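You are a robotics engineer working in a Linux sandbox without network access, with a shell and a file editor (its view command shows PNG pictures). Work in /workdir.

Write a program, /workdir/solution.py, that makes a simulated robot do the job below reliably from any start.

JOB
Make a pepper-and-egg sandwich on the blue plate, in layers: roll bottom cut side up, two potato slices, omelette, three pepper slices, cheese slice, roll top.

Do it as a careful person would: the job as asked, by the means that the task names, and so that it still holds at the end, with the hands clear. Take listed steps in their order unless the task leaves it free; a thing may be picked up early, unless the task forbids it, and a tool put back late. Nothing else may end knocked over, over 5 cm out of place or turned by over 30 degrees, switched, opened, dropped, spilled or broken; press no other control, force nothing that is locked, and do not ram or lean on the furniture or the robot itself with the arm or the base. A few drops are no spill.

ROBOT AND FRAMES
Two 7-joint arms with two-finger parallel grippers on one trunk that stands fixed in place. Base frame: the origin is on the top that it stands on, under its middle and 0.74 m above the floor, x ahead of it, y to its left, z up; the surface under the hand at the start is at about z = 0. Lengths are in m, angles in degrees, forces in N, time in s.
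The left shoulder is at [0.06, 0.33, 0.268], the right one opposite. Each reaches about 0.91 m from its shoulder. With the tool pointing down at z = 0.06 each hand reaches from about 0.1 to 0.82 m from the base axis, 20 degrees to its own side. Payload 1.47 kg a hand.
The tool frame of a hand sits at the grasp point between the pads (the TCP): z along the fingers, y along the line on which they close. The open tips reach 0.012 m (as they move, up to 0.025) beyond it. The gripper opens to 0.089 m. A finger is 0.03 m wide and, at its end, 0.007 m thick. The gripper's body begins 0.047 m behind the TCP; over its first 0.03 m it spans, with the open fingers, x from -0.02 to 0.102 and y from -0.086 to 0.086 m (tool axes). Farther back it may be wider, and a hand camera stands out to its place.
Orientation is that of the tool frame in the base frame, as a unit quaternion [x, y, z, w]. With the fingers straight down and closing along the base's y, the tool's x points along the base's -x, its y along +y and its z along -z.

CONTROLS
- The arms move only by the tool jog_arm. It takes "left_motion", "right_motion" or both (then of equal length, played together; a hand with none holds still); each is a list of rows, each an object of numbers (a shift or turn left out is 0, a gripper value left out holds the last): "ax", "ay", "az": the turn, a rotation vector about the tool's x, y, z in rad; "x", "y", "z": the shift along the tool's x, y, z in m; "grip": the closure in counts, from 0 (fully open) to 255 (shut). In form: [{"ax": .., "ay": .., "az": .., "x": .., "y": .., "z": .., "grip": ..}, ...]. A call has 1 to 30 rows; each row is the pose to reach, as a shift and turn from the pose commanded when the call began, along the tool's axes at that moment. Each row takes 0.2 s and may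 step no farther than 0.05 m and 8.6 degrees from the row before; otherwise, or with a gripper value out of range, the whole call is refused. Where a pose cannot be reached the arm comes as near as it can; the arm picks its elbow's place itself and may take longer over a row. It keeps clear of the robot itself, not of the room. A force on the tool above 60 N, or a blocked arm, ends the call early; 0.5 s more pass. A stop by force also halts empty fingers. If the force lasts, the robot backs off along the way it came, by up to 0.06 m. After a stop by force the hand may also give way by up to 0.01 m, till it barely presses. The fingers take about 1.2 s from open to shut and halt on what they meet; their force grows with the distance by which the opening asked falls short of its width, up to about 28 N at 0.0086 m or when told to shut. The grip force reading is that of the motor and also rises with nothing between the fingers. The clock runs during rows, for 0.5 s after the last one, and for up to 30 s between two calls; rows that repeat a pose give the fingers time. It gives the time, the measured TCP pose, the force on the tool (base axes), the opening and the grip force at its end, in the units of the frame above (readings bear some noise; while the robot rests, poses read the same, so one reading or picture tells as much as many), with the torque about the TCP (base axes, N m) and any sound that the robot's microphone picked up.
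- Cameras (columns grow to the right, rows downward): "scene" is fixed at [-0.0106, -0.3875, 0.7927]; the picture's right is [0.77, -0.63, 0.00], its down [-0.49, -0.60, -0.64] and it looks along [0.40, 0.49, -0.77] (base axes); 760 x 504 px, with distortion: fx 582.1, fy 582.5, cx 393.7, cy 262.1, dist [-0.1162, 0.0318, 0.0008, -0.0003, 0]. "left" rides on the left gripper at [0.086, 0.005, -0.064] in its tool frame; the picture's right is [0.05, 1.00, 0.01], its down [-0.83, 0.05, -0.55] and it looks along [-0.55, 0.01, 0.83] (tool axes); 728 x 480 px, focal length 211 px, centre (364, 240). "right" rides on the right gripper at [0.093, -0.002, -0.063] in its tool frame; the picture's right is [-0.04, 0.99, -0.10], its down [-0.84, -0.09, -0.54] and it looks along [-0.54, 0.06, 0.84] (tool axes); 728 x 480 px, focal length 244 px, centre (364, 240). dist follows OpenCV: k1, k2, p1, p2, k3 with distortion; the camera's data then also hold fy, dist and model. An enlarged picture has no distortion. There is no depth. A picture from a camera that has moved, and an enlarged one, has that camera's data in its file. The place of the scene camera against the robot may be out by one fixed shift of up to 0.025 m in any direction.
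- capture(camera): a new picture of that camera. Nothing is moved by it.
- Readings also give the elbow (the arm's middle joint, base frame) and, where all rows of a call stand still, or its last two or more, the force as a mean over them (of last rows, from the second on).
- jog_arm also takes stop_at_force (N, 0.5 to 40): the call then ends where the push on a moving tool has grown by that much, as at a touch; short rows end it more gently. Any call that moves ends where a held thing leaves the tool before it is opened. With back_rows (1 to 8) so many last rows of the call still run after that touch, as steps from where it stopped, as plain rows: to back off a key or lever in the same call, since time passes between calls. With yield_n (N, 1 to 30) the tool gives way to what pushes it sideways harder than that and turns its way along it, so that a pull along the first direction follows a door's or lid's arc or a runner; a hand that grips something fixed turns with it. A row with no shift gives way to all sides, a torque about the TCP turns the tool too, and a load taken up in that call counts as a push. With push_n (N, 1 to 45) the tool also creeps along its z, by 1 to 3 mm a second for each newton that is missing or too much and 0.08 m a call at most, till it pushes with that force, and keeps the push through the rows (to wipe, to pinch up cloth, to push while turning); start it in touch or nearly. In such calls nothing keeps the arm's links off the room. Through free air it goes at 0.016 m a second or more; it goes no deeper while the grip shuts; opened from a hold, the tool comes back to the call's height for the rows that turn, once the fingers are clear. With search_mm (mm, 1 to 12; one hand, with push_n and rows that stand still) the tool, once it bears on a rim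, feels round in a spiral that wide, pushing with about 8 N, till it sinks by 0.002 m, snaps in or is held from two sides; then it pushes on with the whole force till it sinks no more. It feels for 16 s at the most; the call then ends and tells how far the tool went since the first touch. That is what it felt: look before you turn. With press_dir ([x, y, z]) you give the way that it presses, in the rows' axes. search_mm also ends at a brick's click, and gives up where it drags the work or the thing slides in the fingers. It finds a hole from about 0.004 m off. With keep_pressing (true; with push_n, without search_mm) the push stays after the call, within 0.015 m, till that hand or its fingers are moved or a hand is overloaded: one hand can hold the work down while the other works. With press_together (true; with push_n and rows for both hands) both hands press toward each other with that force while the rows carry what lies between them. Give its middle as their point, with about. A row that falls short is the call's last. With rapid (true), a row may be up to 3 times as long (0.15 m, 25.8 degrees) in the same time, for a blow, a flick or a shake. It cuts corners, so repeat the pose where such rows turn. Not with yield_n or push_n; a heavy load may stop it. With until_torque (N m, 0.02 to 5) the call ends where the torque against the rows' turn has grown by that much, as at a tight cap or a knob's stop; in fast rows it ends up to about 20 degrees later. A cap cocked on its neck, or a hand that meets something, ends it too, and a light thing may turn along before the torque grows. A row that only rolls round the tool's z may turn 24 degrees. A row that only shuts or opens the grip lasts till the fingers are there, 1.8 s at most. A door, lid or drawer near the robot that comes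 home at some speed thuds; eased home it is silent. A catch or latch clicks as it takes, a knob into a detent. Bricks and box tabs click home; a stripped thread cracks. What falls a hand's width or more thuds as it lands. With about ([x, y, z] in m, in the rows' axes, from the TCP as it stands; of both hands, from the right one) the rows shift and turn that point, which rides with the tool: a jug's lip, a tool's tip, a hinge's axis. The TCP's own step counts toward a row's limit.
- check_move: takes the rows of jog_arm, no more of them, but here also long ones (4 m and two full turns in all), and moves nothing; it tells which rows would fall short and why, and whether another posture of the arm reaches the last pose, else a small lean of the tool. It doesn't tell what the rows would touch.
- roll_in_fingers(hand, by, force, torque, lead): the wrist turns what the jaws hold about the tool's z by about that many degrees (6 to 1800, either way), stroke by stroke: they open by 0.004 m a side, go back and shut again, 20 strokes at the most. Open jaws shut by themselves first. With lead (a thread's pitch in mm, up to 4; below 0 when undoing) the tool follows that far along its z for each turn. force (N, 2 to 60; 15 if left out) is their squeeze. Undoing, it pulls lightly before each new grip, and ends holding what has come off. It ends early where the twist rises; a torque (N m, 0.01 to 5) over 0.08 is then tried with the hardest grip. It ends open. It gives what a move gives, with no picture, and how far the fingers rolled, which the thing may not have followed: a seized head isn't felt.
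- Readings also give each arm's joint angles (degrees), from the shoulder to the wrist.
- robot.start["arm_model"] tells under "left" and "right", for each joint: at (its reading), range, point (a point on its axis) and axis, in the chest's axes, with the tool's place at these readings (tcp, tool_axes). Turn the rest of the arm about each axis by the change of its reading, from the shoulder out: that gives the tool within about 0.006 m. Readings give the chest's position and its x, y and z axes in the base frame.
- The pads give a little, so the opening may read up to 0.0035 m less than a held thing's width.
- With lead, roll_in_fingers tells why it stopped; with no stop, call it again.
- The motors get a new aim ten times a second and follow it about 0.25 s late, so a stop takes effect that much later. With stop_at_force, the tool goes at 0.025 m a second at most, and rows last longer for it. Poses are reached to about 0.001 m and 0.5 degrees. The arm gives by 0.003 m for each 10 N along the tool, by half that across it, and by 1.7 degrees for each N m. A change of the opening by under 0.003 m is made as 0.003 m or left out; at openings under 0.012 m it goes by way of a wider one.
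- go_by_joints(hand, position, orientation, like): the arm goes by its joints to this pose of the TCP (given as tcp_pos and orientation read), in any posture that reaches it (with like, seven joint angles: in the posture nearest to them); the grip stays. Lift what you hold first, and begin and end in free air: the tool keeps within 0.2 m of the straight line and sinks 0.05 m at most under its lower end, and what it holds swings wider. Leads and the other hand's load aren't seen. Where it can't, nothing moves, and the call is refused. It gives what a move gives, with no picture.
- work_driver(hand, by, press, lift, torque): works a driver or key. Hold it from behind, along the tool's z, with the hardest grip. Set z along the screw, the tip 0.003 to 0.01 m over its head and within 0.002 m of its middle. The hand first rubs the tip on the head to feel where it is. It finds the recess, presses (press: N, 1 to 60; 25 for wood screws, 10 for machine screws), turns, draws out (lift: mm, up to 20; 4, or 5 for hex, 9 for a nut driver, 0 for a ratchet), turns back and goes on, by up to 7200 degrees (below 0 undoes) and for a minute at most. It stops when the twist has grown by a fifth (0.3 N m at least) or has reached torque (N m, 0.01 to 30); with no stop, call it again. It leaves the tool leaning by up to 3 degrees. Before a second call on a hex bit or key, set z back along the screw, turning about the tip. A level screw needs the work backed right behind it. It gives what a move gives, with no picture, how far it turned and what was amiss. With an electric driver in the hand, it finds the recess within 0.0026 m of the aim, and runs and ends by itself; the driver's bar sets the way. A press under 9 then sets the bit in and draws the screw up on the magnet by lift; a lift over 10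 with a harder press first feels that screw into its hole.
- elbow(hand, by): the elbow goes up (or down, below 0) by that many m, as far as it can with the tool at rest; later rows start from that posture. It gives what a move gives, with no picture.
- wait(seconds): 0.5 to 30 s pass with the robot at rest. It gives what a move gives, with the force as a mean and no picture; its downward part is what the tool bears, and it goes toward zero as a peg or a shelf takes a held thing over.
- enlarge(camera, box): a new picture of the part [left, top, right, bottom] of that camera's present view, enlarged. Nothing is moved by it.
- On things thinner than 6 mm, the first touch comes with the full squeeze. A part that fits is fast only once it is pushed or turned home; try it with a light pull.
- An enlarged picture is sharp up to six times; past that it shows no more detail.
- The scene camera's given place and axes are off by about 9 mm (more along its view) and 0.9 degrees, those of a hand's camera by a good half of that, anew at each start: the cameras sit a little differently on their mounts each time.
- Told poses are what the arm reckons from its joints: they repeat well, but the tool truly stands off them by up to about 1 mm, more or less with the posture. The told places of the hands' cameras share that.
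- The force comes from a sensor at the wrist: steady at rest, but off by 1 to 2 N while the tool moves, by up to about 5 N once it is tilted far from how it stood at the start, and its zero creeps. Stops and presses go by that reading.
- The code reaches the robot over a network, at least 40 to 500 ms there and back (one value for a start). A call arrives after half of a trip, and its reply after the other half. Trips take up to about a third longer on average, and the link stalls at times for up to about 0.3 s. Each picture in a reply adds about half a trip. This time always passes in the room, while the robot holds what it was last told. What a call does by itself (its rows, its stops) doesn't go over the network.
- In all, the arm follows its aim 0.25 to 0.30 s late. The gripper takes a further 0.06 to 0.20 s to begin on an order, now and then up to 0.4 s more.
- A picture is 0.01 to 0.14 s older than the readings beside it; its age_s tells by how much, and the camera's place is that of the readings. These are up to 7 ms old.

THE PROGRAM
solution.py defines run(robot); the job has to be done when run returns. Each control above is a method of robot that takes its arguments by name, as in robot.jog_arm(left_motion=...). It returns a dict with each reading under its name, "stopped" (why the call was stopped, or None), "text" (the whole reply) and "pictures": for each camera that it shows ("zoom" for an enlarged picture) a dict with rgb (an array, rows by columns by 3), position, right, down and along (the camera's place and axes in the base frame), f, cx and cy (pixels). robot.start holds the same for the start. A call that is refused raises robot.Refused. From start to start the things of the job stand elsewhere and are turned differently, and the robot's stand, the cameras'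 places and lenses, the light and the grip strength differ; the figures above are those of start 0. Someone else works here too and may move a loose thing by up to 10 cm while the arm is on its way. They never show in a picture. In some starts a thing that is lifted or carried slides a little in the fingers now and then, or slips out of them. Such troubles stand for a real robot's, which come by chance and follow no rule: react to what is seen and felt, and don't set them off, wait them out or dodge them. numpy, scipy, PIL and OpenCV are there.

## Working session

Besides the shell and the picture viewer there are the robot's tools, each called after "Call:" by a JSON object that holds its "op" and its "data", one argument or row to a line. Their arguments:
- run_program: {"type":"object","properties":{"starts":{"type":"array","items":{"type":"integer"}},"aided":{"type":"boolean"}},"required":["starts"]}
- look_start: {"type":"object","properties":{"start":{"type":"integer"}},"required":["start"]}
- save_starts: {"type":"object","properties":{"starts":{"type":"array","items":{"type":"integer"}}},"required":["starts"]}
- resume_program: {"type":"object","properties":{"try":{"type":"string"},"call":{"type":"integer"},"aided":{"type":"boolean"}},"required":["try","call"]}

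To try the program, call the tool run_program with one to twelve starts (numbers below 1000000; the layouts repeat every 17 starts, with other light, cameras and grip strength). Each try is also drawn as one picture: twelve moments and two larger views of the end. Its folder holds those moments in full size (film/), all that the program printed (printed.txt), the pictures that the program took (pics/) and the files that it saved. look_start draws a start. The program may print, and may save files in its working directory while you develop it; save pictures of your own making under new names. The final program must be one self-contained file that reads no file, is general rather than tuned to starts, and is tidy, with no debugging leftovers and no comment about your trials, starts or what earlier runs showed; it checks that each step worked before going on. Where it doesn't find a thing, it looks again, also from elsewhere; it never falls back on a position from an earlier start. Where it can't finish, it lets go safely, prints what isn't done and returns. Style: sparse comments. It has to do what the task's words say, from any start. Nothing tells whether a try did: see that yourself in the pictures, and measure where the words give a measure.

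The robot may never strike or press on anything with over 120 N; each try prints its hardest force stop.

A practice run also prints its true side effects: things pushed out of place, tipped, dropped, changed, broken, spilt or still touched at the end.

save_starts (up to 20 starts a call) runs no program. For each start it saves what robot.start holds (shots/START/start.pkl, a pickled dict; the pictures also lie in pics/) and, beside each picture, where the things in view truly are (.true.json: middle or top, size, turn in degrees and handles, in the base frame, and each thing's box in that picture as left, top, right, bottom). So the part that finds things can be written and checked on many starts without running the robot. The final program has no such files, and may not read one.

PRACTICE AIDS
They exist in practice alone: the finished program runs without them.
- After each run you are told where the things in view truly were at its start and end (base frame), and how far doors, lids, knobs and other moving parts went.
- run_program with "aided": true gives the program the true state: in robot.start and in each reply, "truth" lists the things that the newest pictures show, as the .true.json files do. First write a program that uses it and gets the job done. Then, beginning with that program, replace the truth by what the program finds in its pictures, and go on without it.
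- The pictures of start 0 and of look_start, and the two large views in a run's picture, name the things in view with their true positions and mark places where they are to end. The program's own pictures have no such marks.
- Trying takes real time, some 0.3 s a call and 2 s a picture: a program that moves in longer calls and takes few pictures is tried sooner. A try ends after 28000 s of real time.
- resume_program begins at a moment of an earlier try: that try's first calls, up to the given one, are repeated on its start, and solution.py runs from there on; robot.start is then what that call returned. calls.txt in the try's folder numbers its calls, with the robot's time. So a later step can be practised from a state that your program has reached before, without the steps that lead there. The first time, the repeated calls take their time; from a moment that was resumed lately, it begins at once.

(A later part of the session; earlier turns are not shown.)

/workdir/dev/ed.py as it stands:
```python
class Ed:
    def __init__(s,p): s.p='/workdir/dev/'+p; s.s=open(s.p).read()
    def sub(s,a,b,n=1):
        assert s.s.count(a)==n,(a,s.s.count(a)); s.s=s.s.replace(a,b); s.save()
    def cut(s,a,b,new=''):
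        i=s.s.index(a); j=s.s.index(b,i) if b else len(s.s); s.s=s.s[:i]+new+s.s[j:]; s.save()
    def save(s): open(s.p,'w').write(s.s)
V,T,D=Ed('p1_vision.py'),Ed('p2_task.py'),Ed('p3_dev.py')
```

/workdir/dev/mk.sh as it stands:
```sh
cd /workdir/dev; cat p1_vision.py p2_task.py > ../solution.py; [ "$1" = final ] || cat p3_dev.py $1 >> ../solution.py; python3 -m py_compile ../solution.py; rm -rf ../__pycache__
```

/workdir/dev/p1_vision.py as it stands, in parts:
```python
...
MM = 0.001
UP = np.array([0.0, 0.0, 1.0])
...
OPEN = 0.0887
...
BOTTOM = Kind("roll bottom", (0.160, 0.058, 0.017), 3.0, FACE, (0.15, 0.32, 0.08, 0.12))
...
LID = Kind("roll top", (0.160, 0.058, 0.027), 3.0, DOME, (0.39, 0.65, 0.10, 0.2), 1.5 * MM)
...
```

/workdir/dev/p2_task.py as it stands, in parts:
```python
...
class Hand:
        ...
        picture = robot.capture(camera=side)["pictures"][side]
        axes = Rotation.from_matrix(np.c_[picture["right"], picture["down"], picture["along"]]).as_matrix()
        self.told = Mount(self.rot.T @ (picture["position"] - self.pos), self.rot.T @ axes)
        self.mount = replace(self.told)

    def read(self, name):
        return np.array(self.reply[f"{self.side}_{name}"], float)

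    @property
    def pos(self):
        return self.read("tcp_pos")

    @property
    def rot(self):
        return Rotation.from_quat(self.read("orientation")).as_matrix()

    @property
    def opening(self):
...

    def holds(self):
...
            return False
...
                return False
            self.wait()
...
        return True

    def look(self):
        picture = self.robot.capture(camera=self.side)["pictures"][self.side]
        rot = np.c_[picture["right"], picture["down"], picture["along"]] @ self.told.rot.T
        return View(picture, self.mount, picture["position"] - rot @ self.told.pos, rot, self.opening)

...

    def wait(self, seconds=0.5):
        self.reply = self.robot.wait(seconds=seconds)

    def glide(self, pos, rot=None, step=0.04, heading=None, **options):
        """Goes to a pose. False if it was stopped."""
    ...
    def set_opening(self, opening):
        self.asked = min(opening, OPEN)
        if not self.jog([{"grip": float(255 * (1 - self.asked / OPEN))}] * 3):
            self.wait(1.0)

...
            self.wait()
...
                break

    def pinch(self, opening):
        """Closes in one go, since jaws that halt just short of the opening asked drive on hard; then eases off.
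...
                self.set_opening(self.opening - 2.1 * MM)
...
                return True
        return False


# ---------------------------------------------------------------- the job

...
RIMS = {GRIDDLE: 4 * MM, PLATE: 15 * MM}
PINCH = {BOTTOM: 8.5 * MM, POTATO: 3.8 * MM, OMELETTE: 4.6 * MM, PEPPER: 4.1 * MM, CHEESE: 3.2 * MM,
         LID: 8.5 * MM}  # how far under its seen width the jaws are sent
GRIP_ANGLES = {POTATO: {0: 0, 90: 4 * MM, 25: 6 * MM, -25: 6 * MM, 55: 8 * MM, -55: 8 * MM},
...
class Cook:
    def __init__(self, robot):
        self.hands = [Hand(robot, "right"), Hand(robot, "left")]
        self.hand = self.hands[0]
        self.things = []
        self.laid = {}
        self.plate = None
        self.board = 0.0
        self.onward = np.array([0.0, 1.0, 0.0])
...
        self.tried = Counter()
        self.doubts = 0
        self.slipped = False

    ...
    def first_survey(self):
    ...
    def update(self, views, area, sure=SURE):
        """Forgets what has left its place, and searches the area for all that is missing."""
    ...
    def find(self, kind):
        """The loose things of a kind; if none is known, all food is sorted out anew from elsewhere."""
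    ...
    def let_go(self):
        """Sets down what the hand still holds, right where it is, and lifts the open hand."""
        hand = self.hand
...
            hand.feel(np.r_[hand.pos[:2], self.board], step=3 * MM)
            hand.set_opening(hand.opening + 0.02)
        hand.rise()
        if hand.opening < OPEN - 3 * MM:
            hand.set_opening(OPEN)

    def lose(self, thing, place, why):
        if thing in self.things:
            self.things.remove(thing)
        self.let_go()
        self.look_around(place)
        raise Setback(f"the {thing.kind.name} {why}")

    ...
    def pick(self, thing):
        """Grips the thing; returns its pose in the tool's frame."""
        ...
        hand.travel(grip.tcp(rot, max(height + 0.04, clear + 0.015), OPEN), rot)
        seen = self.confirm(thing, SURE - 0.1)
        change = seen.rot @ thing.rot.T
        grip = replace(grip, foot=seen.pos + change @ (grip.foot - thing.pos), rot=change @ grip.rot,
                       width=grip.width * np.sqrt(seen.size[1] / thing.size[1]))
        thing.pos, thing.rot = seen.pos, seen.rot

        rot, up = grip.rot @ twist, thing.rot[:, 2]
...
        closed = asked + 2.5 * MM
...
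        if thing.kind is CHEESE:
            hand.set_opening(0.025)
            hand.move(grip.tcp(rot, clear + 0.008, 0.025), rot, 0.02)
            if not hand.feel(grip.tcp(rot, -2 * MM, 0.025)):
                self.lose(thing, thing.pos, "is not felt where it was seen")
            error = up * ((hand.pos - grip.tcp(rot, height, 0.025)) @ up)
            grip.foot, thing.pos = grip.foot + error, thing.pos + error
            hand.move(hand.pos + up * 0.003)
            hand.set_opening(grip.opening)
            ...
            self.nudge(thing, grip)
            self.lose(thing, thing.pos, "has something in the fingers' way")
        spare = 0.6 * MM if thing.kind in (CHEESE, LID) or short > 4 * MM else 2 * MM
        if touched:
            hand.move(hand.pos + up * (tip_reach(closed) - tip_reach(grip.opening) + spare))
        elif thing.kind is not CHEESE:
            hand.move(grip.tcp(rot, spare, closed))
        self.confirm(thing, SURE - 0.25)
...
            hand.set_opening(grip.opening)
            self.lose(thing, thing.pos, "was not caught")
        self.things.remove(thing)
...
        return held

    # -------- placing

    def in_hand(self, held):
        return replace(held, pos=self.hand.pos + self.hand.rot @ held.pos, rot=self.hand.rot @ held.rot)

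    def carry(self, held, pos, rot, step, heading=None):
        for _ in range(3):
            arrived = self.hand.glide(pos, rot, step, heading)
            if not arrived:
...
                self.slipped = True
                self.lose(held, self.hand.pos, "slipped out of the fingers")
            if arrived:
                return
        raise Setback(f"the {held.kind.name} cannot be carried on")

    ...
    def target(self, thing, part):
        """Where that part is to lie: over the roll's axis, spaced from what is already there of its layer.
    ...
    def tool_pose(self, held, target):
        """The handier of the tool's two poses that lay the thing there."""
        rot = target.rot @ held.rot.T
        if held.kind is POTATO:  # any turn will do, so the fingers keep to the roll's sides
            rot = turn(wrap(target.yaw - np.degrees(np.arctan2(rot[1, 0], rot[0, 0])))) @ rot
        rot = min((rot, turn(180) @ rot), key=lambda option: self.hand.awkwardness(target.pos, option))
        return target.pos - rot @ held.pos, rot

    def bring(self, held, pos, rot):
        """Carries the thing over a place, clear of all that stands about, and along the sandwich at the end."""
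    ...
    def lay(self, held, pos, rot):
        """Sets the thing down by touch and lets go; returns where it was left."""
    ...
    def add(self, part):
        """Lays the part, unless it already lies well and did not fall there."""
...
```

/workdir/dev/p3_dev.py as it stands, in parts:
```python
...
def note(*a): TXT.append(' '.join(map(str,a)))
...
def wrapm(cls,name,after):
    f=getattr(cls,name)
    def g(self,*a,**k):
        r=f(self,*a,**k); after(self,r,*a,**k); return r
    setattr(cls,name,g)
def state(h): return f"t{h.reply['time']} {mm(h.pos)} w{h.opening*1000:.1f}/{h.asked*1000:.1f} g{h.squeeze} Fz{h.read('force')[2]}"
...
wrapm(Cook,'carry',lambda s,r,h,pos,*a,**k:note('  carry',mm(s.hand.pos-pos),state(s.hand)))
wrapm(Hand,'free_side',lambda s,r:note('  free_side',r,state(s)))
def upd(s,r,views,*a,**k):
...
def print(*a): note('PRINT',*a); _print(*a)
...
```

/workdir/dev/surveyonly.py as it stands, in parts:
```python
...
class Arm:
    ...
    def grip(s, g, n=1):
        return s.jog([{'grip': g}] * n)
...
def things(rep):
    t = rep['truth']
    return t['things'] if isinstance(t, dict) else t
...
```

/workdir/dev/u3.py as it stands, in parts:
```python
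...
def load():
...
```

```bash
cd /workdir/dev; cp p2_task.py p2_v63.txt; cp p1_vision.py p1_v63.txt; grep -n "holds\|pinches" p2_task.py p3_dev.py | cut -c1-140; python3 - <<'E'
from ed import *
T.cut('''    @property
    def holds(self):''','''    def look(self):''','''    def holds(self):
        """Whether something is between the jaws; a faint squeeze is read several times."""
        if self.asked >= OPEN:
            return False
        squeezes = [self.squeeze]
        while np.mean(squeezes) < 0.35 + 0.9 / len(squeezes):
            if len(squeezes) == 6:
                return False
            self.wait()
            squeezes.append(self.squeeze)
        return True

''')
T.cut('''    def close_to(self, opening):''','''# ---------------------------------------------------------------- the job''','''    def settle(self):
        """Waits till the jaws are at rest."""
        for _ in range(8):
            opening, squeeze = self.opening, self.squeeze
            self.wait()
            if abs(self.opening - opening) < 0.6 * MM and abs(self.squeeze - squeeze) < 1.5:
                break

    def pinch(self, opening):
        """Closes in one go, since jaws that halt just short of the opening asked drive on hard; then eases off.
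        Tells whether it holds something."""
        for asked in (opening, opening - 3.5 * MM):
            self.set_opening(asked)
            self.settle()
            if self.opening - asked > 2.8 * MM:
                self.set_opening(self.opening - 2.1 * MM)
            if self.holds():
                return True
        return False


''')
T.sub('BOTTOM: 15.7 * MM','BOTTOM: 8.5 * MM')
T.sub('LID: 15.5 * MM','LID: 8.5 * MM')
T.sub('self.pinches = dict(PINCH)','self.roll_openings = {BOTTOM: 0, LID: 0}')
T.sub('''        asked = grip.width - self.pinches[thing.kind]
        closed = asked + 2.5 * MM
''','''        asked = grip.width - PINCH[thing.kind]
        closed = asked + 2.5 * MM
        if thing.kind in self.roll_openings:  # a roll that has kept a dent is not pinched deeper by as much
            asked = closed = self.roll_openings[thing.kind] = max(asked, self.roll_openings[thing.kind] - 0.6 * MM)
''')
T.cut('''        firmness = hand.pinch(asked)''','''    # -------- placing''','''        if not hand.pinch(asked):
            hand.set_opening(grip.opening)
            self.lose(thing, thing.pos, "was not caught")
        self.things.remove(thing)
        held = replace(thing, pos=hand.rot.T @ (thing.pos - hand.pos) * [1, 0, 1], rot=hand.rot.T @ thing.rot)
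        hand.glide(hand.pos + up * 1.5 * MM)  # the jaws may shift as they take the weight
        hand.settle()
        return held

''')
T.sub('''            if not (arrived and self.hand.holds):
                self.hand.wait()
            if not self.hand.holds:''','''            if not arrived:
                self.hand.settle()
            if not self.hand.holds():''')
T.sub('if hand.holds:','if hand.holds():',2)
T.sub('def wait(self, seconds=0.6)','def wait(self, seconds=0.5)')
E
grep -n "holds" p2_task.py | cut -c1-100
cat > x15.py <<'E'

# carry cycles with the rolls
REC=[]; CUR=[None]
Hand.look=_look; refit=_refit; Cook.update=[c.cell_contents for c in Cook.update.__closure__ if c.cell_contents.__name__=='update'][0]
def rec(s,tag):
    if CUR[0] is not None and s.asked<0.053: CUR[0]['asked']=s.asked; CUR[0]['seq'].append((tag,s.reply['time'],round(s.opening*1000,1),s.squeeze,(s.reply['stopped'] or '')[:60],round(s.pos[2]*1000,1)))
wrapm(Hand,'jog',lambda s,r,rows,**k:rec(s,'g' if 'grip' in rows[0] else 'f' if k else 'm'))
wrapm(Hand,'wait',lambda s,r,*a:rec(s,'w'))
def run(robot):
    cook=Cook(robot); cook.first_survey(); dead=set()
    try:
        for kind in (LID,BOTTOM):
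            for n in range(8):
                if kind in dead: continue
                CUR[0]=dict(kind=kind.name,seq=[]); REC.append(CUR[0])
                try:
                    thing=cook.find(kind)[0]; held=cook.pick(thing); h=cook.hand; origin=h.pos-UP*.0015,h.rot; CUR[0]['k']=len(CUR[0]['seq']); CUR[0]['z']=origin[0][2]
                    cook.bring(held,*cook.tool_pose(held,cook.target(held,0)))
                    cook.things.append(cook.lay(held,*origin)); cook.tried.clear(); CUR[0]['end']='ok'; cook.roll_openings[kind]+=0.6*MM
                    cook.things[-1].pos[2]=thing.pos[2]
                except Setback as e:
                    CUR[0]['end']=str(e); CUR[0]=None; cook.let_go()
                except NotSeen: dead.add(kind)
    finally: pickle.dump(REC,open('rec.pkl','wb'))
    raise SystemExit
E
bash mk.sh x15.py; cat > rec6.py <<'E'
import glob,pickle,sys,numpy as np
for f in sorted(glob.glob(f'/workdir/runs/{sys.argv[1]}/rec.pkl')):
    R=pickle.load(open(f,'rb'))
    for kind in ('roll top','roll bottom'):
        out=[]
        for r in R:
            if r['kind']!=kind: continue
            if 'k' not in r: out.append('['+r.get('end','unseen')[-14:]+']'); continue
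            q,k=r['seq'],r['k']; z=[x[5] for x in q if x[0]=='f']
            out.append(f"{np.mean([x[3] for x in q[k-3:k]]):.1f}"+('L' if k>2 and np.ptp([x[2] for x in q[[x[0] for x in q].index('m')-1:k]])>.9 else '')+('C' if np.ptp([x[2] for x in q[k-1:]])>1.2 else '')+('!' if any(x[4] and x[0]=='m' for x in q[k:]) else '')+(f"({z[-1]-r['z']*1000:.0f})" if r['end']=='ok' else 'DROP'))
        print(f.split('/')[-2][9:],kind[5:8],*out)
E
```

```text
p2_task.py:60:    def holds(self):
p2_task.py:212:        if not self.holds:
p2_task.py:285:        self.pinches = dict(PINCH)
p2_task.py:433:        """Sets down what the hand still holds, right where it is, and lifts the open hand."""
p2_task.py:435:        if hand.holds:
p2_task.py:551:        asked = grip.width - self.pinches[thing.kind]
p2_task.py:578:        if not hand.holds:
p2_task.py:582:            self.pinches[LID] = PINCH[LID] - np.interp(firmness, (2.8 * MM, 4.8 * MM), (0, 3 * MM))
p2_task.py:594:            if not (arrived and self.hand.holds):
p2_task.py:596:            if not self.hand.holds:
p2_task.py:672:            if hand.holds:
59:    def holds(self):
217:        Tells whether it holds something."""
223:            if self.holds():
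441:        """Sets down what the hand still holds, right where it is, and lifts the open hand."""
443:        if hand.holds():
606:            if not self.hand.holds():
682:            if hand.holds():
```

Call:
{"op": "run_program", "data": {
  "starts": [459745,73421,800897,45,39,61,65,68],
  "aided": true
}}

```text
start 459745: the program ran to its end; ended at 777 s after 446 calls; force stops 0; side effects: none; picture: runs/071_start459745/film.png
truly, at the start (base frame, m): roll bottom middle [0.436, 0.239, 0.012], turned -35.0 degrees; potato slice middle [0.343, -0.29, 0.013], turned -120.0 degrees; potato slice middle [0.41, -0.312, 0.013], turned -22.0 degrees; omelette middle [0.253, -0.256, 0.015], turned 89.0 degrees; roasted pepper slice middle [0.319, -0.198, 0.012], turned -82.0 degrees; roasted pepper slice middle [0.367, -0.191, 0.012], turned 112.0 degrees; roasted pepper slice middle [0.418, -0.155, 0.012], turned 105.0 degrees; cheese slice middle [0.229, 0.207, 0.03], turned 113.0 degrees; roll top middle [0.317, 0.23, 0.017], turned 98.0 degrees; blue oval plate middle [0.283, 0.022, 0.012], turned -102.0 degrees; black griddle middle [0.322, -0.243, 0.01], turned 97.0 degrees; cheddar block middle [0.224, 0.208, 0.015], turned 107.0 degrees; beech cutting board middle [0.312, -0.016, -0.002], turned -88.0 degrees
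truly, at the end (base frame, m): roll bottom middle [0.44, 0.236, 0.012], turned -34.0 degrees; potato slice middle [0.41, -0.312, 0.013], turned -22.0 degrees; omelette middle [0.253, -0.256, 0.015], turned 89.0 degrees; roasted pepper slice middle [0.367, -0.191, 0.012], turned 112.0 degrees; roasted pepper slice middle [0.418, -0.155, 0.012], turned 105.0 degrees; cheese slice middle [0.229, 0.207, 0.03], turned 113.0 degrees; roll top middle [0.321, 0.228, 0.017], turned 100.0 degrees; blue oval plate middle [0.283, 0.022, 0.012], turned -102.0 degrees; cheddar block middle [0.224, 0.208, 0.015], turned 107.0 degrees; beech cutting board middle [0.312, -0.016, -0.002], turned -88.0 degrees; napkin middle [0.135, -0.587, 0.009], its own corners [[0.182, -0.557, -0.007], [0.234, -0.629, -0.007], [0.136, -0.656, -0.007], [0.048, -0.467, -0.007]], 33% lying open; black griddle middle [0.322, -0.243, 0.01], turned 97.0 degrees

start 73421: the program ran to its end; ended at 795 s after 476 calls; force stops 0; side effects: none; picture: runs/071_start73421/film.png
truly, at the start (base frame, m): roll bottom middle [0.471, 0.027, 0.011], turned -93.0 degrees; potato slice middle [0.421, -0.306, 0.012], turned 12.0 degrees; potato slice middle [0.504, -0.287, 0.012], turned -14.0 degrees; omelette middle [0.327, -0.256, 0.014], turned -88.0 degrees; roasted pepper slice middle [0.369, -0.179, 0.011], turned -43.0 degrees; roasted pepper slice middle [0.432, -0.179, 0.011], turned -68.0 degrees; roasted pepper slice middle [0.475, -0.165, 0.011], turned 138.0 degrees; cheese slice middle [0.232, 0.188, 0.027], turned 111.0 degrees; roll top middle [0.316, 0.263, 0.016], turned -35.0 degrees; blue oval plate middle [0.34, -0.004, 0.011], turned -79.0 degrees; black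 griddle middle [0.397, -0.254, 0.009], turned 101.0 degrees; cheddar block middle [0.228, 0.187, 0.013], turned -84.0 degrees; beech cutting board middle [0.38, -0.036, -0.003], turned -82.0 degrees
truly, at the end (base frame, m): roll bottom middle [0.468, 0.026, 0.011], turned -95.0 degrees; omelette middle [0.327, -0.256, 0.014], turned -88.0 degrees; roasted pepper slice middle [0.369, -0.179, 0.011], turned -43.0 degrees; cheese slice middle [0.232, 0.188, 0.027], turned 111.0 degrees; roll top middle [0.32, 0.261, 0.016], turned -35.0 degrees; blue oval plate middle [0.34, -0.004, 0.011], turned -79.0 degrees; beech cutting board middle [0.38, -0.036, -0.003], turned -82.0 degrees; napkin middle [0.196, -0.581, 0.008], its own corners [[0.242, -0.548, -0.009], [0.296, -0.619, -0.009], [0.199, -0.649, -0.009], [0.104, -0.463, -0.009]], 33% lying open; cheddar block middle [0.228, 0.187, 0.013], turned -84.0 degrees; black griddle middle [0.397, -0.254, 0.009], turned 101.0 degrees

start 800897: the program ran to its end; ended at 797 s after 435 calls; force stops 0; side effects: none; picture: runs/071_start800897/film.png
truly, at the start (base frame, m): roll bottom middle [0.49, 0.315, 0.011], turned 37.0 degrees; potato slice middle [0.441, -0.333, 0.013], turned -48.0 degrees; potato slice middle [0.51, -0.335, 0.013], turned -142.0 degrees; omelette middle [0.352, -0.291, 0.015], turned 119.0 degrees; roasted pepper slice middle [0.39, -0.217, 0.011], turned -117.0 degrees; roasted pepper slice middle [0.451, -0.228, 0.011], turned -94.0 degrees; roasted pepper slice middle [0.51, -0.233, 0.011], turned -50.0 degrees; cheese slice middle [0.29, 0.18, 0.029], turned 0.0 degrees; roll top middle [0.227, -0.001, 0.013], turned 102.0 degrees; blue oval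 plate middle [0.374, -0.043, 0.011], turned -71.0 degrees; black griddle middle [0.421, -0.277, 0.01], turned 101.0 degrees; beech cutting board middle [0.394, -0.045, -0.003], turned -85.0 degrees; cheddar block middle [0.29, 0.183, 0.015], turned 160.0 degrees
truly, at the end (base frame, m): roll bottom middle [0.493, 0.326, 0.008], turned 36.0 degrees; potato slice middle [0.441, -0.333, 0.013], turned -48.0 degrees; potato slice middle [0.51, -0.335, 0.013], turned -142.0 degrees; omelette middle [0.352, -0.291, 0.015], turned 119.0 degrees; roasted pepper slice middle [0.39, -0.217, 0.011], turned -117.0 degrees; roasted pepper slice middle [0.451, -0.228, 0.011], turned -94.0 degrees; roasted pepper slice middle [0.51, -0.233, 0.011], turned -50.0 degrees; cheese slice middle [0.29, 0.18, 0.029], turned 0.0 degrees; roll top middle [0.225, 0.0, 0.012], turned 100.0 degrees; blue oval plate middle [0.374, -0.043, 0.011], turned -71.0 degrees; cheddar block middle [0.29, 0.183, 0.015], turned 160.0 degrees; napkin middle [0.23, -0.624, 0.008], its own corners [[0.275, -0.591, -0.008], [0.331, -0.661, -0.008], [0.235, -0.692, -0.008], [0.137, -0.508, -0.008]], 33% lying open; black griddle middle [0.421, -0.278, 0.01], turned 101.0 degrees; beech cutting board middle [0.394, -0.045, -0.003], turned -85.0 degrees

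start 45: the program ran to its end; ended at 857 s after 436 calls; force stops 0; side effects: none; picture: runs/071_start45/film.png
truly, at the start (base frame, m): roll bottom middle [0.514, 0.186, 0.008], turned -19.0 degrees; potato slice middle [0.312, -0.172, 0.013], turned 41.0 degrees; potato slice middle [0.231, -0.199, 0.013], turned -121.0 degrees; omelette middle [0.393, -0.241, 0.015], turned 96.0 degrees; roasted pepper slice middle [0.309, -0.312, 0.012], turned 49.0 degrees; roasted pepper slice middle [0.276, -0.278, 0.012], turned 83.0 degrees; roasted pepper slice middle [0.227, -0.278, 0.012], turned -55.0 degrees; cheese slice middle [0.254, 0.257, 0.032], turned 86.0 degrees; roll top middle [0.343, 0.247, 0.017], turned 90.0 degrees; blue oval plate middle [0.315, 0.039, 0.012], turned -79.0 degrees; black griddle middle [0.322, -0.245, 0.01], turned -93.0 degrees; beech cutting board middle [0.33, -0.004, -0.002], turned -92.0 degrees
truly, at the end (base frame, m): roll bottom middle [0.514, 0.184, 0.008], turned -17.0 degrees; potato slice middle [0.312, -0.172, 0.013], turned 41.0 degrees; omelette middle [0.393, -0.241, 0.015], turned 96.0 degrees; roasted pepper slice middle [0.309, -0.312, 0.012], turned 49.0 degrees; roasted pepper slice middle [0.227, -0.278, 0.012], turned -55.0 degrees; cheese slice middle [0.254, 0.257, 0.032], turned 86.0 degrees; roll top middle [0.318, 0.039, 0.022], turned 102.0 degrees; blue oval plate middle [0.315, 0.039, 0.012], turned -79.0 degrees; beech cutting board middle [0.33, -0.004, -0.002], turned -92.0 degrees; cheddar block middle [0.253, 0.259, 0.017], turned 93.0 degrees; napkin middle [0.167, -0.565, 0.009], its own corners [[0.214, -0.535, -0.007], [0.266, -0.608, -0.007], [0.168, -0.634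, -0.007], [0.081, -0.444, -0.007]], 33% lying open; black griddle middle [0.322, -0.245, 0.01], turned -93.0 degrees

start 39: the program ran to its end; ended at 978 s after 453 calls; force stops 0; side effects: none; picture: runs/071_start39/film.png
truly, at the start (base frame, m): roll bottom middle [0.523, 0.082, 0.006], turned 148.0 degrees; potato slice middle [0.319, -0.36, 0.011], turned -24.0 degrees; potato slice middle [0.406, -0.358, 0.011], turned 11.0 degrees; omelette middle [0.252, -0.319, 0.013], turned -92.0 degrees; roasted pepper slice middle [0.313, -0.282, 0.01], turned -111.0 degrees; roasted pepper slice middle [0.358, -0.269, 0.01], turned 58.0 degrees; roasted pepper slice middle [0.433, -0.26, 0.01], turned -79.0 degrees; cheese slice middle [0.272, 0.159, 0.027], turned -65.0 degrees; roll top middle [0.408, 0.25, 0.015], turned 67.0 degrees; blue oval plate middle [0.311, -0.05, 0.01], turned -105.0 degrees; cheddar block middle [0.277, 0.157, 0.013], turned 117.0 degrees; beech cutting board middle [0.334, -0.083, -0.004], turned -92.0 degrees; black griddle middle [0.315, -0.308, 0.008], turned 88.0 degrees
truly, at the end (base frame, m): roll bottom middle [0.525, 0.083, 0.006], turned 150.0 degrees; potato slice middle [0.319, -0.36, 0.011], turned -24.0 degrees; potato slice middle [0.406, -0.358, 0.011], turned 11.0 degrees; omelette middle [0.252, -0.319, 0.013], turned -92.0 degrees; cheese slice middle [0.272, 0.159, 0.027], turned -65.0 degrees; roll top middle [0.406, 0.25, 0.015], turned 67.0 degrees; blue oval plate middle [0.311, -0.05, 0.01], turned -105.0 degrees; beech cutting board middle [0.334, -0.083, -0.004], turned -92.0 degrees; cheddar block middle [0.277, 0.157, 0.013], turned 117.0 degrees; napkin middle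 [0.203, -0.637, 0.008], its own corners [[0.247, -0.603, -0.009], [0.305, -0.672, -0.009], [0.209, -0.706, -0.009], [0.107, -0.523, -0.009]], 33% lying open; black griddle middle [0.315, -0.308, 0.008], turned 88.0 degrees

start 61: the program ran to its end; ended at 866 s after 441 calls; force stops 0; side effects: none; picture: runs/071_start61/film.png
truly, at the start (base frame, m): roll bottom middle [0.49, 0.315, 0.011], turned 37.0 degrees; potato slice middle [0.441, -0.333, 0.013], turned -48.0 degrees; potato slice middle [0.51, -0.335, 0.013], turned -142.0 degrees; omelette middle [0.352, -0.291, 0.015], turned 119.0 degrees; roasted pepper slice middle [0.39, -0.217, 0.011], turned -117.0 degrees; roasted pepper slice middle [0.451, -0.228, 0.011], turned -94.0 degrees; roasted pepper slice middle [0.51, -0.233, 0.011], turned -50.0 degrees; cheese slice middle [0.29, 0.18, 0.029], turned 0.0 degrees; roll top middle [0.227, -0.001, 0.013], turned 102.0 degrees; blue oval plate middle [0.374, -0.043, 0.011], turned -71.0 degrees; beech cutting board middle [0.394, -0.045, -0.003], turned -85.0 degrees; cheddar block middle [0.29, 0.183, 0.015], turned 160.0 degrees; black griddle middle [0.421, -0.277, 0.01], turned 101.0 degrees
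truly, at the end (base frame, m): roll bottom middle [0.49, 0.317, 0.01], turned 35.0 degrees; omelette middle [0.352, -0.291, 0.015], turned 119.0 degrees; roasted pepper slice middle [0.39, -0.217, 0.011], turned -117.0 degrees; napkin middle [0.23, -0.624, 0.008], its own corners [[0.275, -0.591, -0.008], [0.331, -0.661, -0.008], [0.235, -0.692, -0.008], [0.137, -0.508, -0.008]], 33% lying open; black griddle middle [0.421, -0.278, 0.01], turned 101.0 degrees; beech cutting board middle [0.394, -0.045, -0.003], turned -85.0 degrees

start 65: the program ran to its end; ended at 838 s after 429 calls; force stops 0; side effects: none; picture: runs/071_start65/film.png
truly, at the start (base frame, m): roll bottom middle [0.436, 0.239, 0.012], turned -35.0 degrees; potato slice middle [0.343, -0.29, 0.013], turned -120.0 degrees; potato slice middle [0.41, -0.312, 0.013], turned -22.0 degrees; omelette middle [0.253, -0.256, 0.015], turned 89.0 degrees; roasted pepper slice middle [0.319, -0.198, 0.012], turned -82.0 degrees; roasted pepper slice middle [0.367, -0.191, 0.012], turned 112.0 degrees; roasted pepper slice middle [0.418, -0.155, 0.012], turned 105.0 degrees; cheese slice middle [0.229, 0.207, 0.03], turned 113.0 degrees; roll top middle [0.317, 0.23, 0.017], turned 98.0 degrees; blue oval plate middle [0.283, 0.022, 0.012], turned -102.0 degrees; beech cutting board middle [0.312, -0.016, -0.002], turned -88.0 degrees; cheddar block middle [0.224, 0.208, 0.015], turned 107.0 degrees; black griddle middle [0.322, -0.243, 0.01], turned 97.0 degrees
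truly, at the end (base frame, m): roll bottom middle [0.437, 0.236, 0.012], turned -33.0 degrees; potato slice middle [0.343, -0.29, 0.013], turned -120.0 degrees; potato slice middle [0.41, -0.312, 0.013], turned -22.0 degrees; omelette middle [0.253, -0.256, 0.015], turned 89.0 degrees; roasted pepper slice middle [0.319, -0.198, 0.012], turned -82.0 degrees; roasted pepper slice middle [0.367, -0.191, 0.012], turned 112.0 degrees; roasted pepper slice middle [0.418, -0.155, 0.012], turned 105.0 degrees; cheese slice middle [0.229, 0.207, 0.03], turned 113.0 degrees; roll top middle [0.319, 0.228, 0.017], turned 99.0 degrees; blue oval plate middle [0.283, 0.022, 0.012], turned -102.0 degrees; cheddar block middle [0.224, 0.208, 0.015], turned 107.0 degrees; beech cutting board middle [0.312, -0.017, -0.002], turned -88.0 degrees; napkin middle [0.135, -0.587, 0.009], its own corners [[0.182, -0.557, -0.007], [0.234, -0.629, -0.007], [0.136, -0.656, -0.007], [0.048, -0.467, -0.007]], 33% lying open; black griddle middle [0.322, -0.243, 0.01], turned 97.0 degrees

start 68: the program ran to its end; ended at 736 s after 443 calls; force stops 0; side effects: none; picture: runs/071_start68/film.png
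truly, at the start (base frame, m): roll bottom middle [0.545, 0.188, 0.009], turned 91.0 degrees; potato slice middle [0.345, -0.279, 0.021], turned -19.0 degrees; potato slice middle [0.44, -0.273, 0.021], turned -7.0 degrees; omelette middle [0.261, -0.18, 0.023], turned 91.0 degrees; roasted pepper slice middle [0.33, -0.156, 0.02], turned -48.0 degrees; roasted pepper slice middle [0.376, -0.144, 0.02], turned 125.0 degrees; roasted pepper slice middle [0.446, -0.178, 0.02], turned -83.0 degrees; cheese slice middle [0.245, 0.243, 0.038], turned 107.0 degrees; roll top middle [0.168, 0.214, 0.019], turned 90.0 degrees; blue oval plate middle [0.312, 0.048, 0.02], turned -74.0 degrees; black griddle middle [0.339, -0.207, 0.018], turned 87.0 degrees; beech cutting board middle [0.34, 0.001, 0.006], turned -89.0 degrees; cheddar block middle [0.242, 0.247, 0.024], turned 97.0 degrees
truly, at the end (base frame, m): roll bottom middle [0.546, 0.186, 0.009], turned 92.0 degrees; potato slice middle [0.345, -0.279, 0.021], turned -19.0 degrees; potato slice middle [0.44, -0.273, 0.021], turned -7.0 degrees; omelette middle [0.261, -0.18, 0.023], turned 91.0 degrees; roasted pepper slice middle [0.33, -0.156, 0.02], turned -48.0 degrees; roasted pepper slice middle [0.376, -0.144, 0.02], turned 125.0 degrees; roasted pepper slice middle [0.446, -0.178, 0.02], turned -83.0 degrees; cheese slice middle [0.286, 0.242, 0.038], turned 121.0 degrees; roll top middle [0.269, 0.05, 0.038], turned 78.0 degrees; blue oval plate middle [0.311, 0.049, 0.02], turned -74.0 degrees; cheddar block middle [0.279, 0.243, 0.024], turned 116.0 degrees; beech cutting board middle [0.34, 0.001, 0.006], turned -89.0 degrees; napkin middle [0.152, -0.535, 0.017], its own corners [[0.2, -0.508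, 0.001], [0.248, -0.583, 0.001], [0.148, -0.604, 0.001], [0.072, -0.41, 0.001]], 33% lying open; black griddle middle [0.339, -0.207, 0.018], turned 87.0 degrees
```

```bash
cd /workdir/dev; python3 rec6.py '071*'
```

```text
39 top 2.0(0) 1.6(0) 1.9(1) 1.7(0) 1.6(1) 1.7(1) 2.0(0) 2.2(0)
39 bot 2.0(0) 2.3(0) 2.2(1) 1.6(-1) 2.0(0) 2.2(0) 1.7(0) 1.7(-0)
45 top 1.8(0) 2.1!DROP 1.3(0) 1.4(0) 1.1(1) 1.1(1) 1.3(1) 1.6(0)
45 bot 1.5(1) 1.8(1) 1.5(0) 1.6(1) 1.5(1) 2.0(1) 1.8(2) 1.9(2)
459745 top 2.3(1) 1.6(1) 2.4(1) 1.2(0) 2.0(1) 1.6(1) 1.6(1) 1.8(1)
459745 bot 2.4(1) 1.5(-0) 1.3(0) 1.3(0) 1.3(0) 1.7(1) 1.5(0) 1.6(1)
61 top 2.2(1) 1.3(-0) 1.4(1) 1.2(1) 1.3(-1) 1.3(0) 1.1(-0) 1.2(1)
61 bot 1.9(0) 2.3(1) 1.9(0) 2.1(2) 2.1(1) 2.0(1) 1.5(0) 1.6(1)
65 top 3.8(0) 1.9DROP 2.1(-0) 2.3(-0) 3.5(1) 3.3(0) 1.8!DROP 2.3(0)
65 bot 3.6(0) 4.0(1) 2.1(-1) 3.4(0) 2.6(-0) 3.5(0) 2.2(-1) 1.8(0)
68 top 3.0C!DROP 3.9(1) 3.6(1) 3.7(0) 3.5(0) 3.8(1) 3.3(1) 3.5(1)
68 bot 3.6(0) 4.1(1) 3.6(1) 4.1(2) 3.7(0) 3.9(1) 3.5(2) 3.5(2)
73421 top 1.2(0) 1.7(0) 1.3(0) 1.8(1) 1.5(-0) 1.5(0) 0.9(0) 0.9(1)
73421 bot 1.6(-0) 4.7L(1) 1.4(1) 1.2(-0) 1.8(0) 0.7C(-1) 0.6(-2) 0.8(0)
800897 top 2.2(1) 1.6(0) 2.7(1) 1.6(0) 2.2(1) 1.6(1) 1.8(0) 2.7(1)
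800897 bot 2.6(1) 2.8(2) 1.8(1) 2.6(1) 2.3(1) 1.0(-1) 1.8(2) 0.9(0)
```

```bash
cd /workdir/dev; python3 - <<'E'
import pickle
for s in (45,65,68,73421):
    for n,r in enumerate(pickle.load(open(f'/workdir/runs/071_start{s}/rec.pkl','rb'))):
        if r['end']!='ok' or (s==73421 and n in (9,13)): print(s,n,' '.join(f"{x[0]}{x[2]-r['asked']*1000:+.1f}/{x[3]}{'!' if x[4] else ''}" for x in r['seq'][:13]))
E
grep -H . ../runs/0[2-6]*_start{45,65,68}/printed.txt | cut -c9-120 | sort | uniq -c | head -20; python3 - <<'E'
import pickle
for s in (68,):
    print([ (n,r['depth']) for n,r in enumerate(pickle.load(open(f'/workdir/runs/060_start{s}/rec.pkl','rb'))) if r.get('end')!='ok'])
E
```

```text
45 1 g+0.0/2.2 w+0.0/2.4 m+0.0/1.8 w+0.0/2.2 m+0.0/1.9 m-1.0/0.0 w-1.0/0.1 w-1.0/0.0 w-1.0/0.1 w-1.0/0.1 w-1.0/0.0 w-1.0/0.0 w-1.0/0.1
65 1 g+1.1/7.7! w+0.6/2.2 w+0.6/1.6 m+0.6/2.0 w+0.6/2.0 m-0.1/0.1 w-0.1/0.0 w-0.1/0.1 w-0.1/0.1 w-0.1/0.0 w-0.1/0.0 w-0.1/0.0 w-0.1/0.1
65 6 g+0.5/1.5 w+0.5/2.1 m+0.5/1.7 w+0.5/1.5 m-0.3/0.1! w-0.3/0.2 w-0.3/0.2 w-0.3/0.1 w-0.3/0.1 w-0.3/0.0 w-0.3/0.0 w-0.3/0.1 w-0.3/0.0
68 0 g+1.2/3.4 w+1.2/3.2 m+1.2/2.8 w+1.2/3.0 m+1.2/2.4 m+0.9/1.9! w+0.9/2.5 m+0.9/1.6 m-0.4/0.1 w-0.4/0.1 w-0.4/0.1 w-0.4/0.0 w-0.4/0.1
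73421 9 g+1.0/1.5 w+1.0/1.5 m+0.7/1.2 w+3.3/10.2 w+0.7/1.7 w+0.7/2.2 m+0.7/1.6 m+0.7/1.5 m+0.7/1.3 m+0.7/2.0 f+0.7/1.9! m+0.7/1.4
73421 13 g+1.0/1.4! w+1.0/0.4 w+1.0/0.7 w+1.0/0.8 w+1.0/0.2 w+1.0/0.5 w+1.0/0.9 m+1.0/0.2 w+1.0/1.1 m+1.0/0.6 w+1.0/1.0 m+1.0/0.3 w+1.0/0.7
      1 029_start65/printed.txt:Trying again: the pepper slice is no longer where it was seen.
      1 032_start65/printed.txt:Not finished: the cheese slice is not seen where it was laid. Still to be laid: pepper s
      4 034_start65/printed.txt:Trying again: the sandwich is not as it was left.
      1 042_start45/printed.txt:38.1>40.8:5.6 38.9>41.3:4.5 37.3>40.0:6.1 38.9>40.8:4.5 37.3>40.0:5.9 38.5>40.8:2.9 37.7
      1 042_start45/printed.txt:42.7>44.0:4.9 43.5>45.1:3.4 41.9>43.5:5.1 43.5>44.8:3.8 41.9>43.5:5.2 43.1>44.8:3.2 42.3
      1 042_start45/printed.txt:44.1>46.4:5.0 44.9>46.7:3.4 43.3>45.6:4.7 44.9>46.7:3.4 43.3>45.6:4.4 44.5>46.7:3.7 43.7
      1 042_start45/printed.txt:Trying again: the roll bottom slipped out of the fingers.
      1 048_start45/printed.txt:42.7>44.3:5.1 43.0>44.8:3.4 42.4>44.3:4.4 42.9>44.8:3.9 42.6>44.3:4.1 43.0>44.8:4.1 42.4
      1 048_start45/printed.txt:43.1>45.1:5.0 43.4>45.6:4.1 42.8>44.8:5.5 43.2>45.1:4.1 42.9>44.0:4.7 43.4>45.1:3.4 42.8
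      1 062_start45/printed.txt:    got = runpy.run_path("solution.py")["run"](Robot())
      1 062_start45/printed.txt:    raise SystemError('probe')
      1 062_start45/printed.txt:  File "<frozen runpy>", line 203, in _run_module_as_main
      1 062_start45/printed.txt:  File "<frozen runpy>", line 88, in _run_code
      1 062_start45/printed.txt:  File "solution.py", line 1222, in run
      1 062_start45/printed.txt:SystemError: probe
      1 062_start45/printed.txt:Traceback (most recent call last):
[(1, 10), (2, 9), (4, 7)]
```

View /workdir/runs/071_start68/film.png

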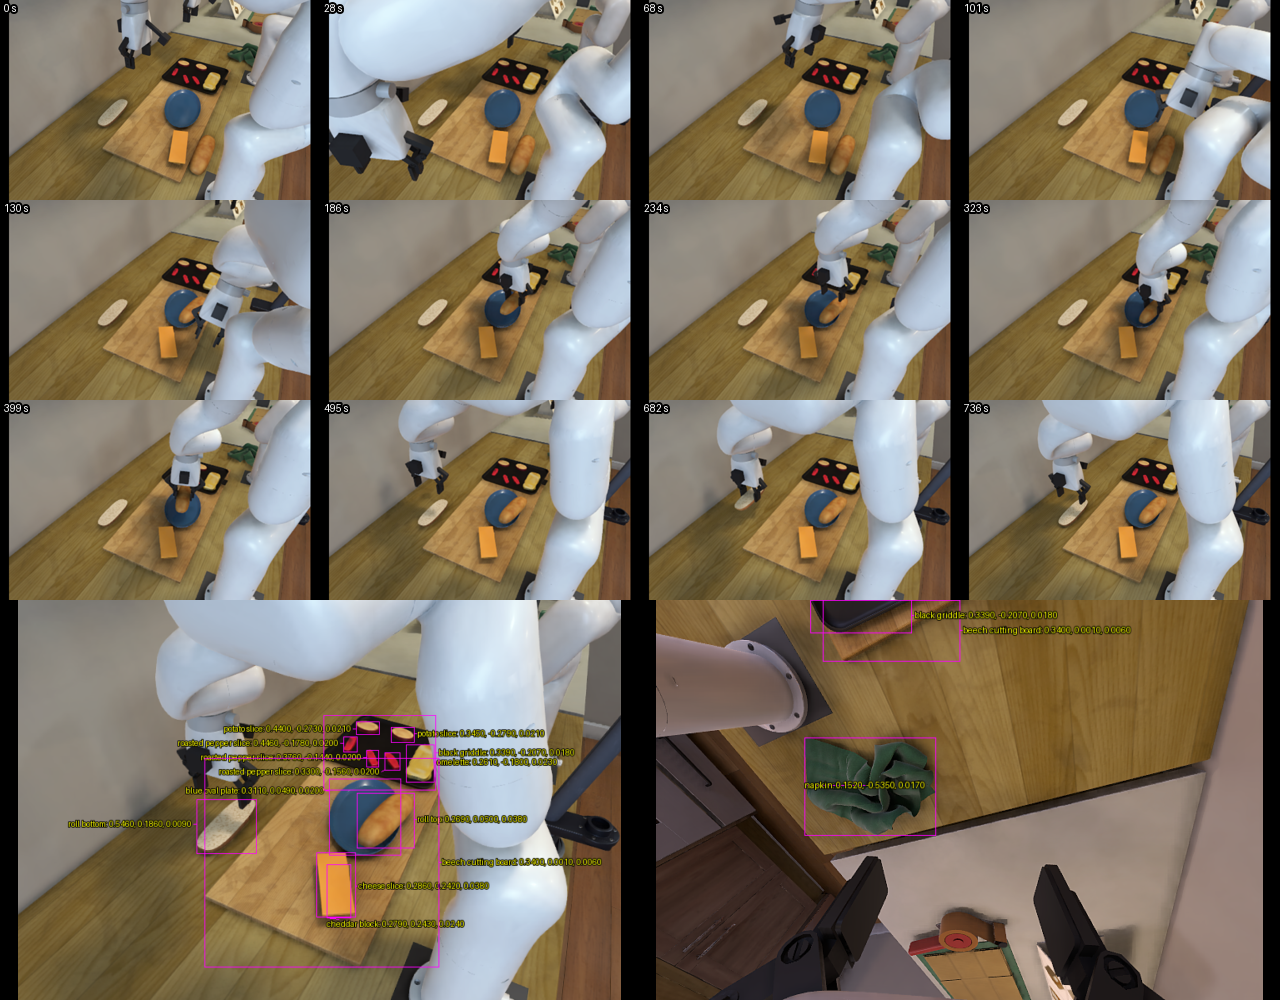

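```bash
cd /workdir/dev; python3 - <<'E'
from ed import *
D.sub("wrapm(Hand,'free_side'","wrapm(Hand,'settle',lambda s,r:note('    settled',state(s)))\nwrapm(Hand,'free_side'")
E
bash mk.sh
```

```text
(no output)
```

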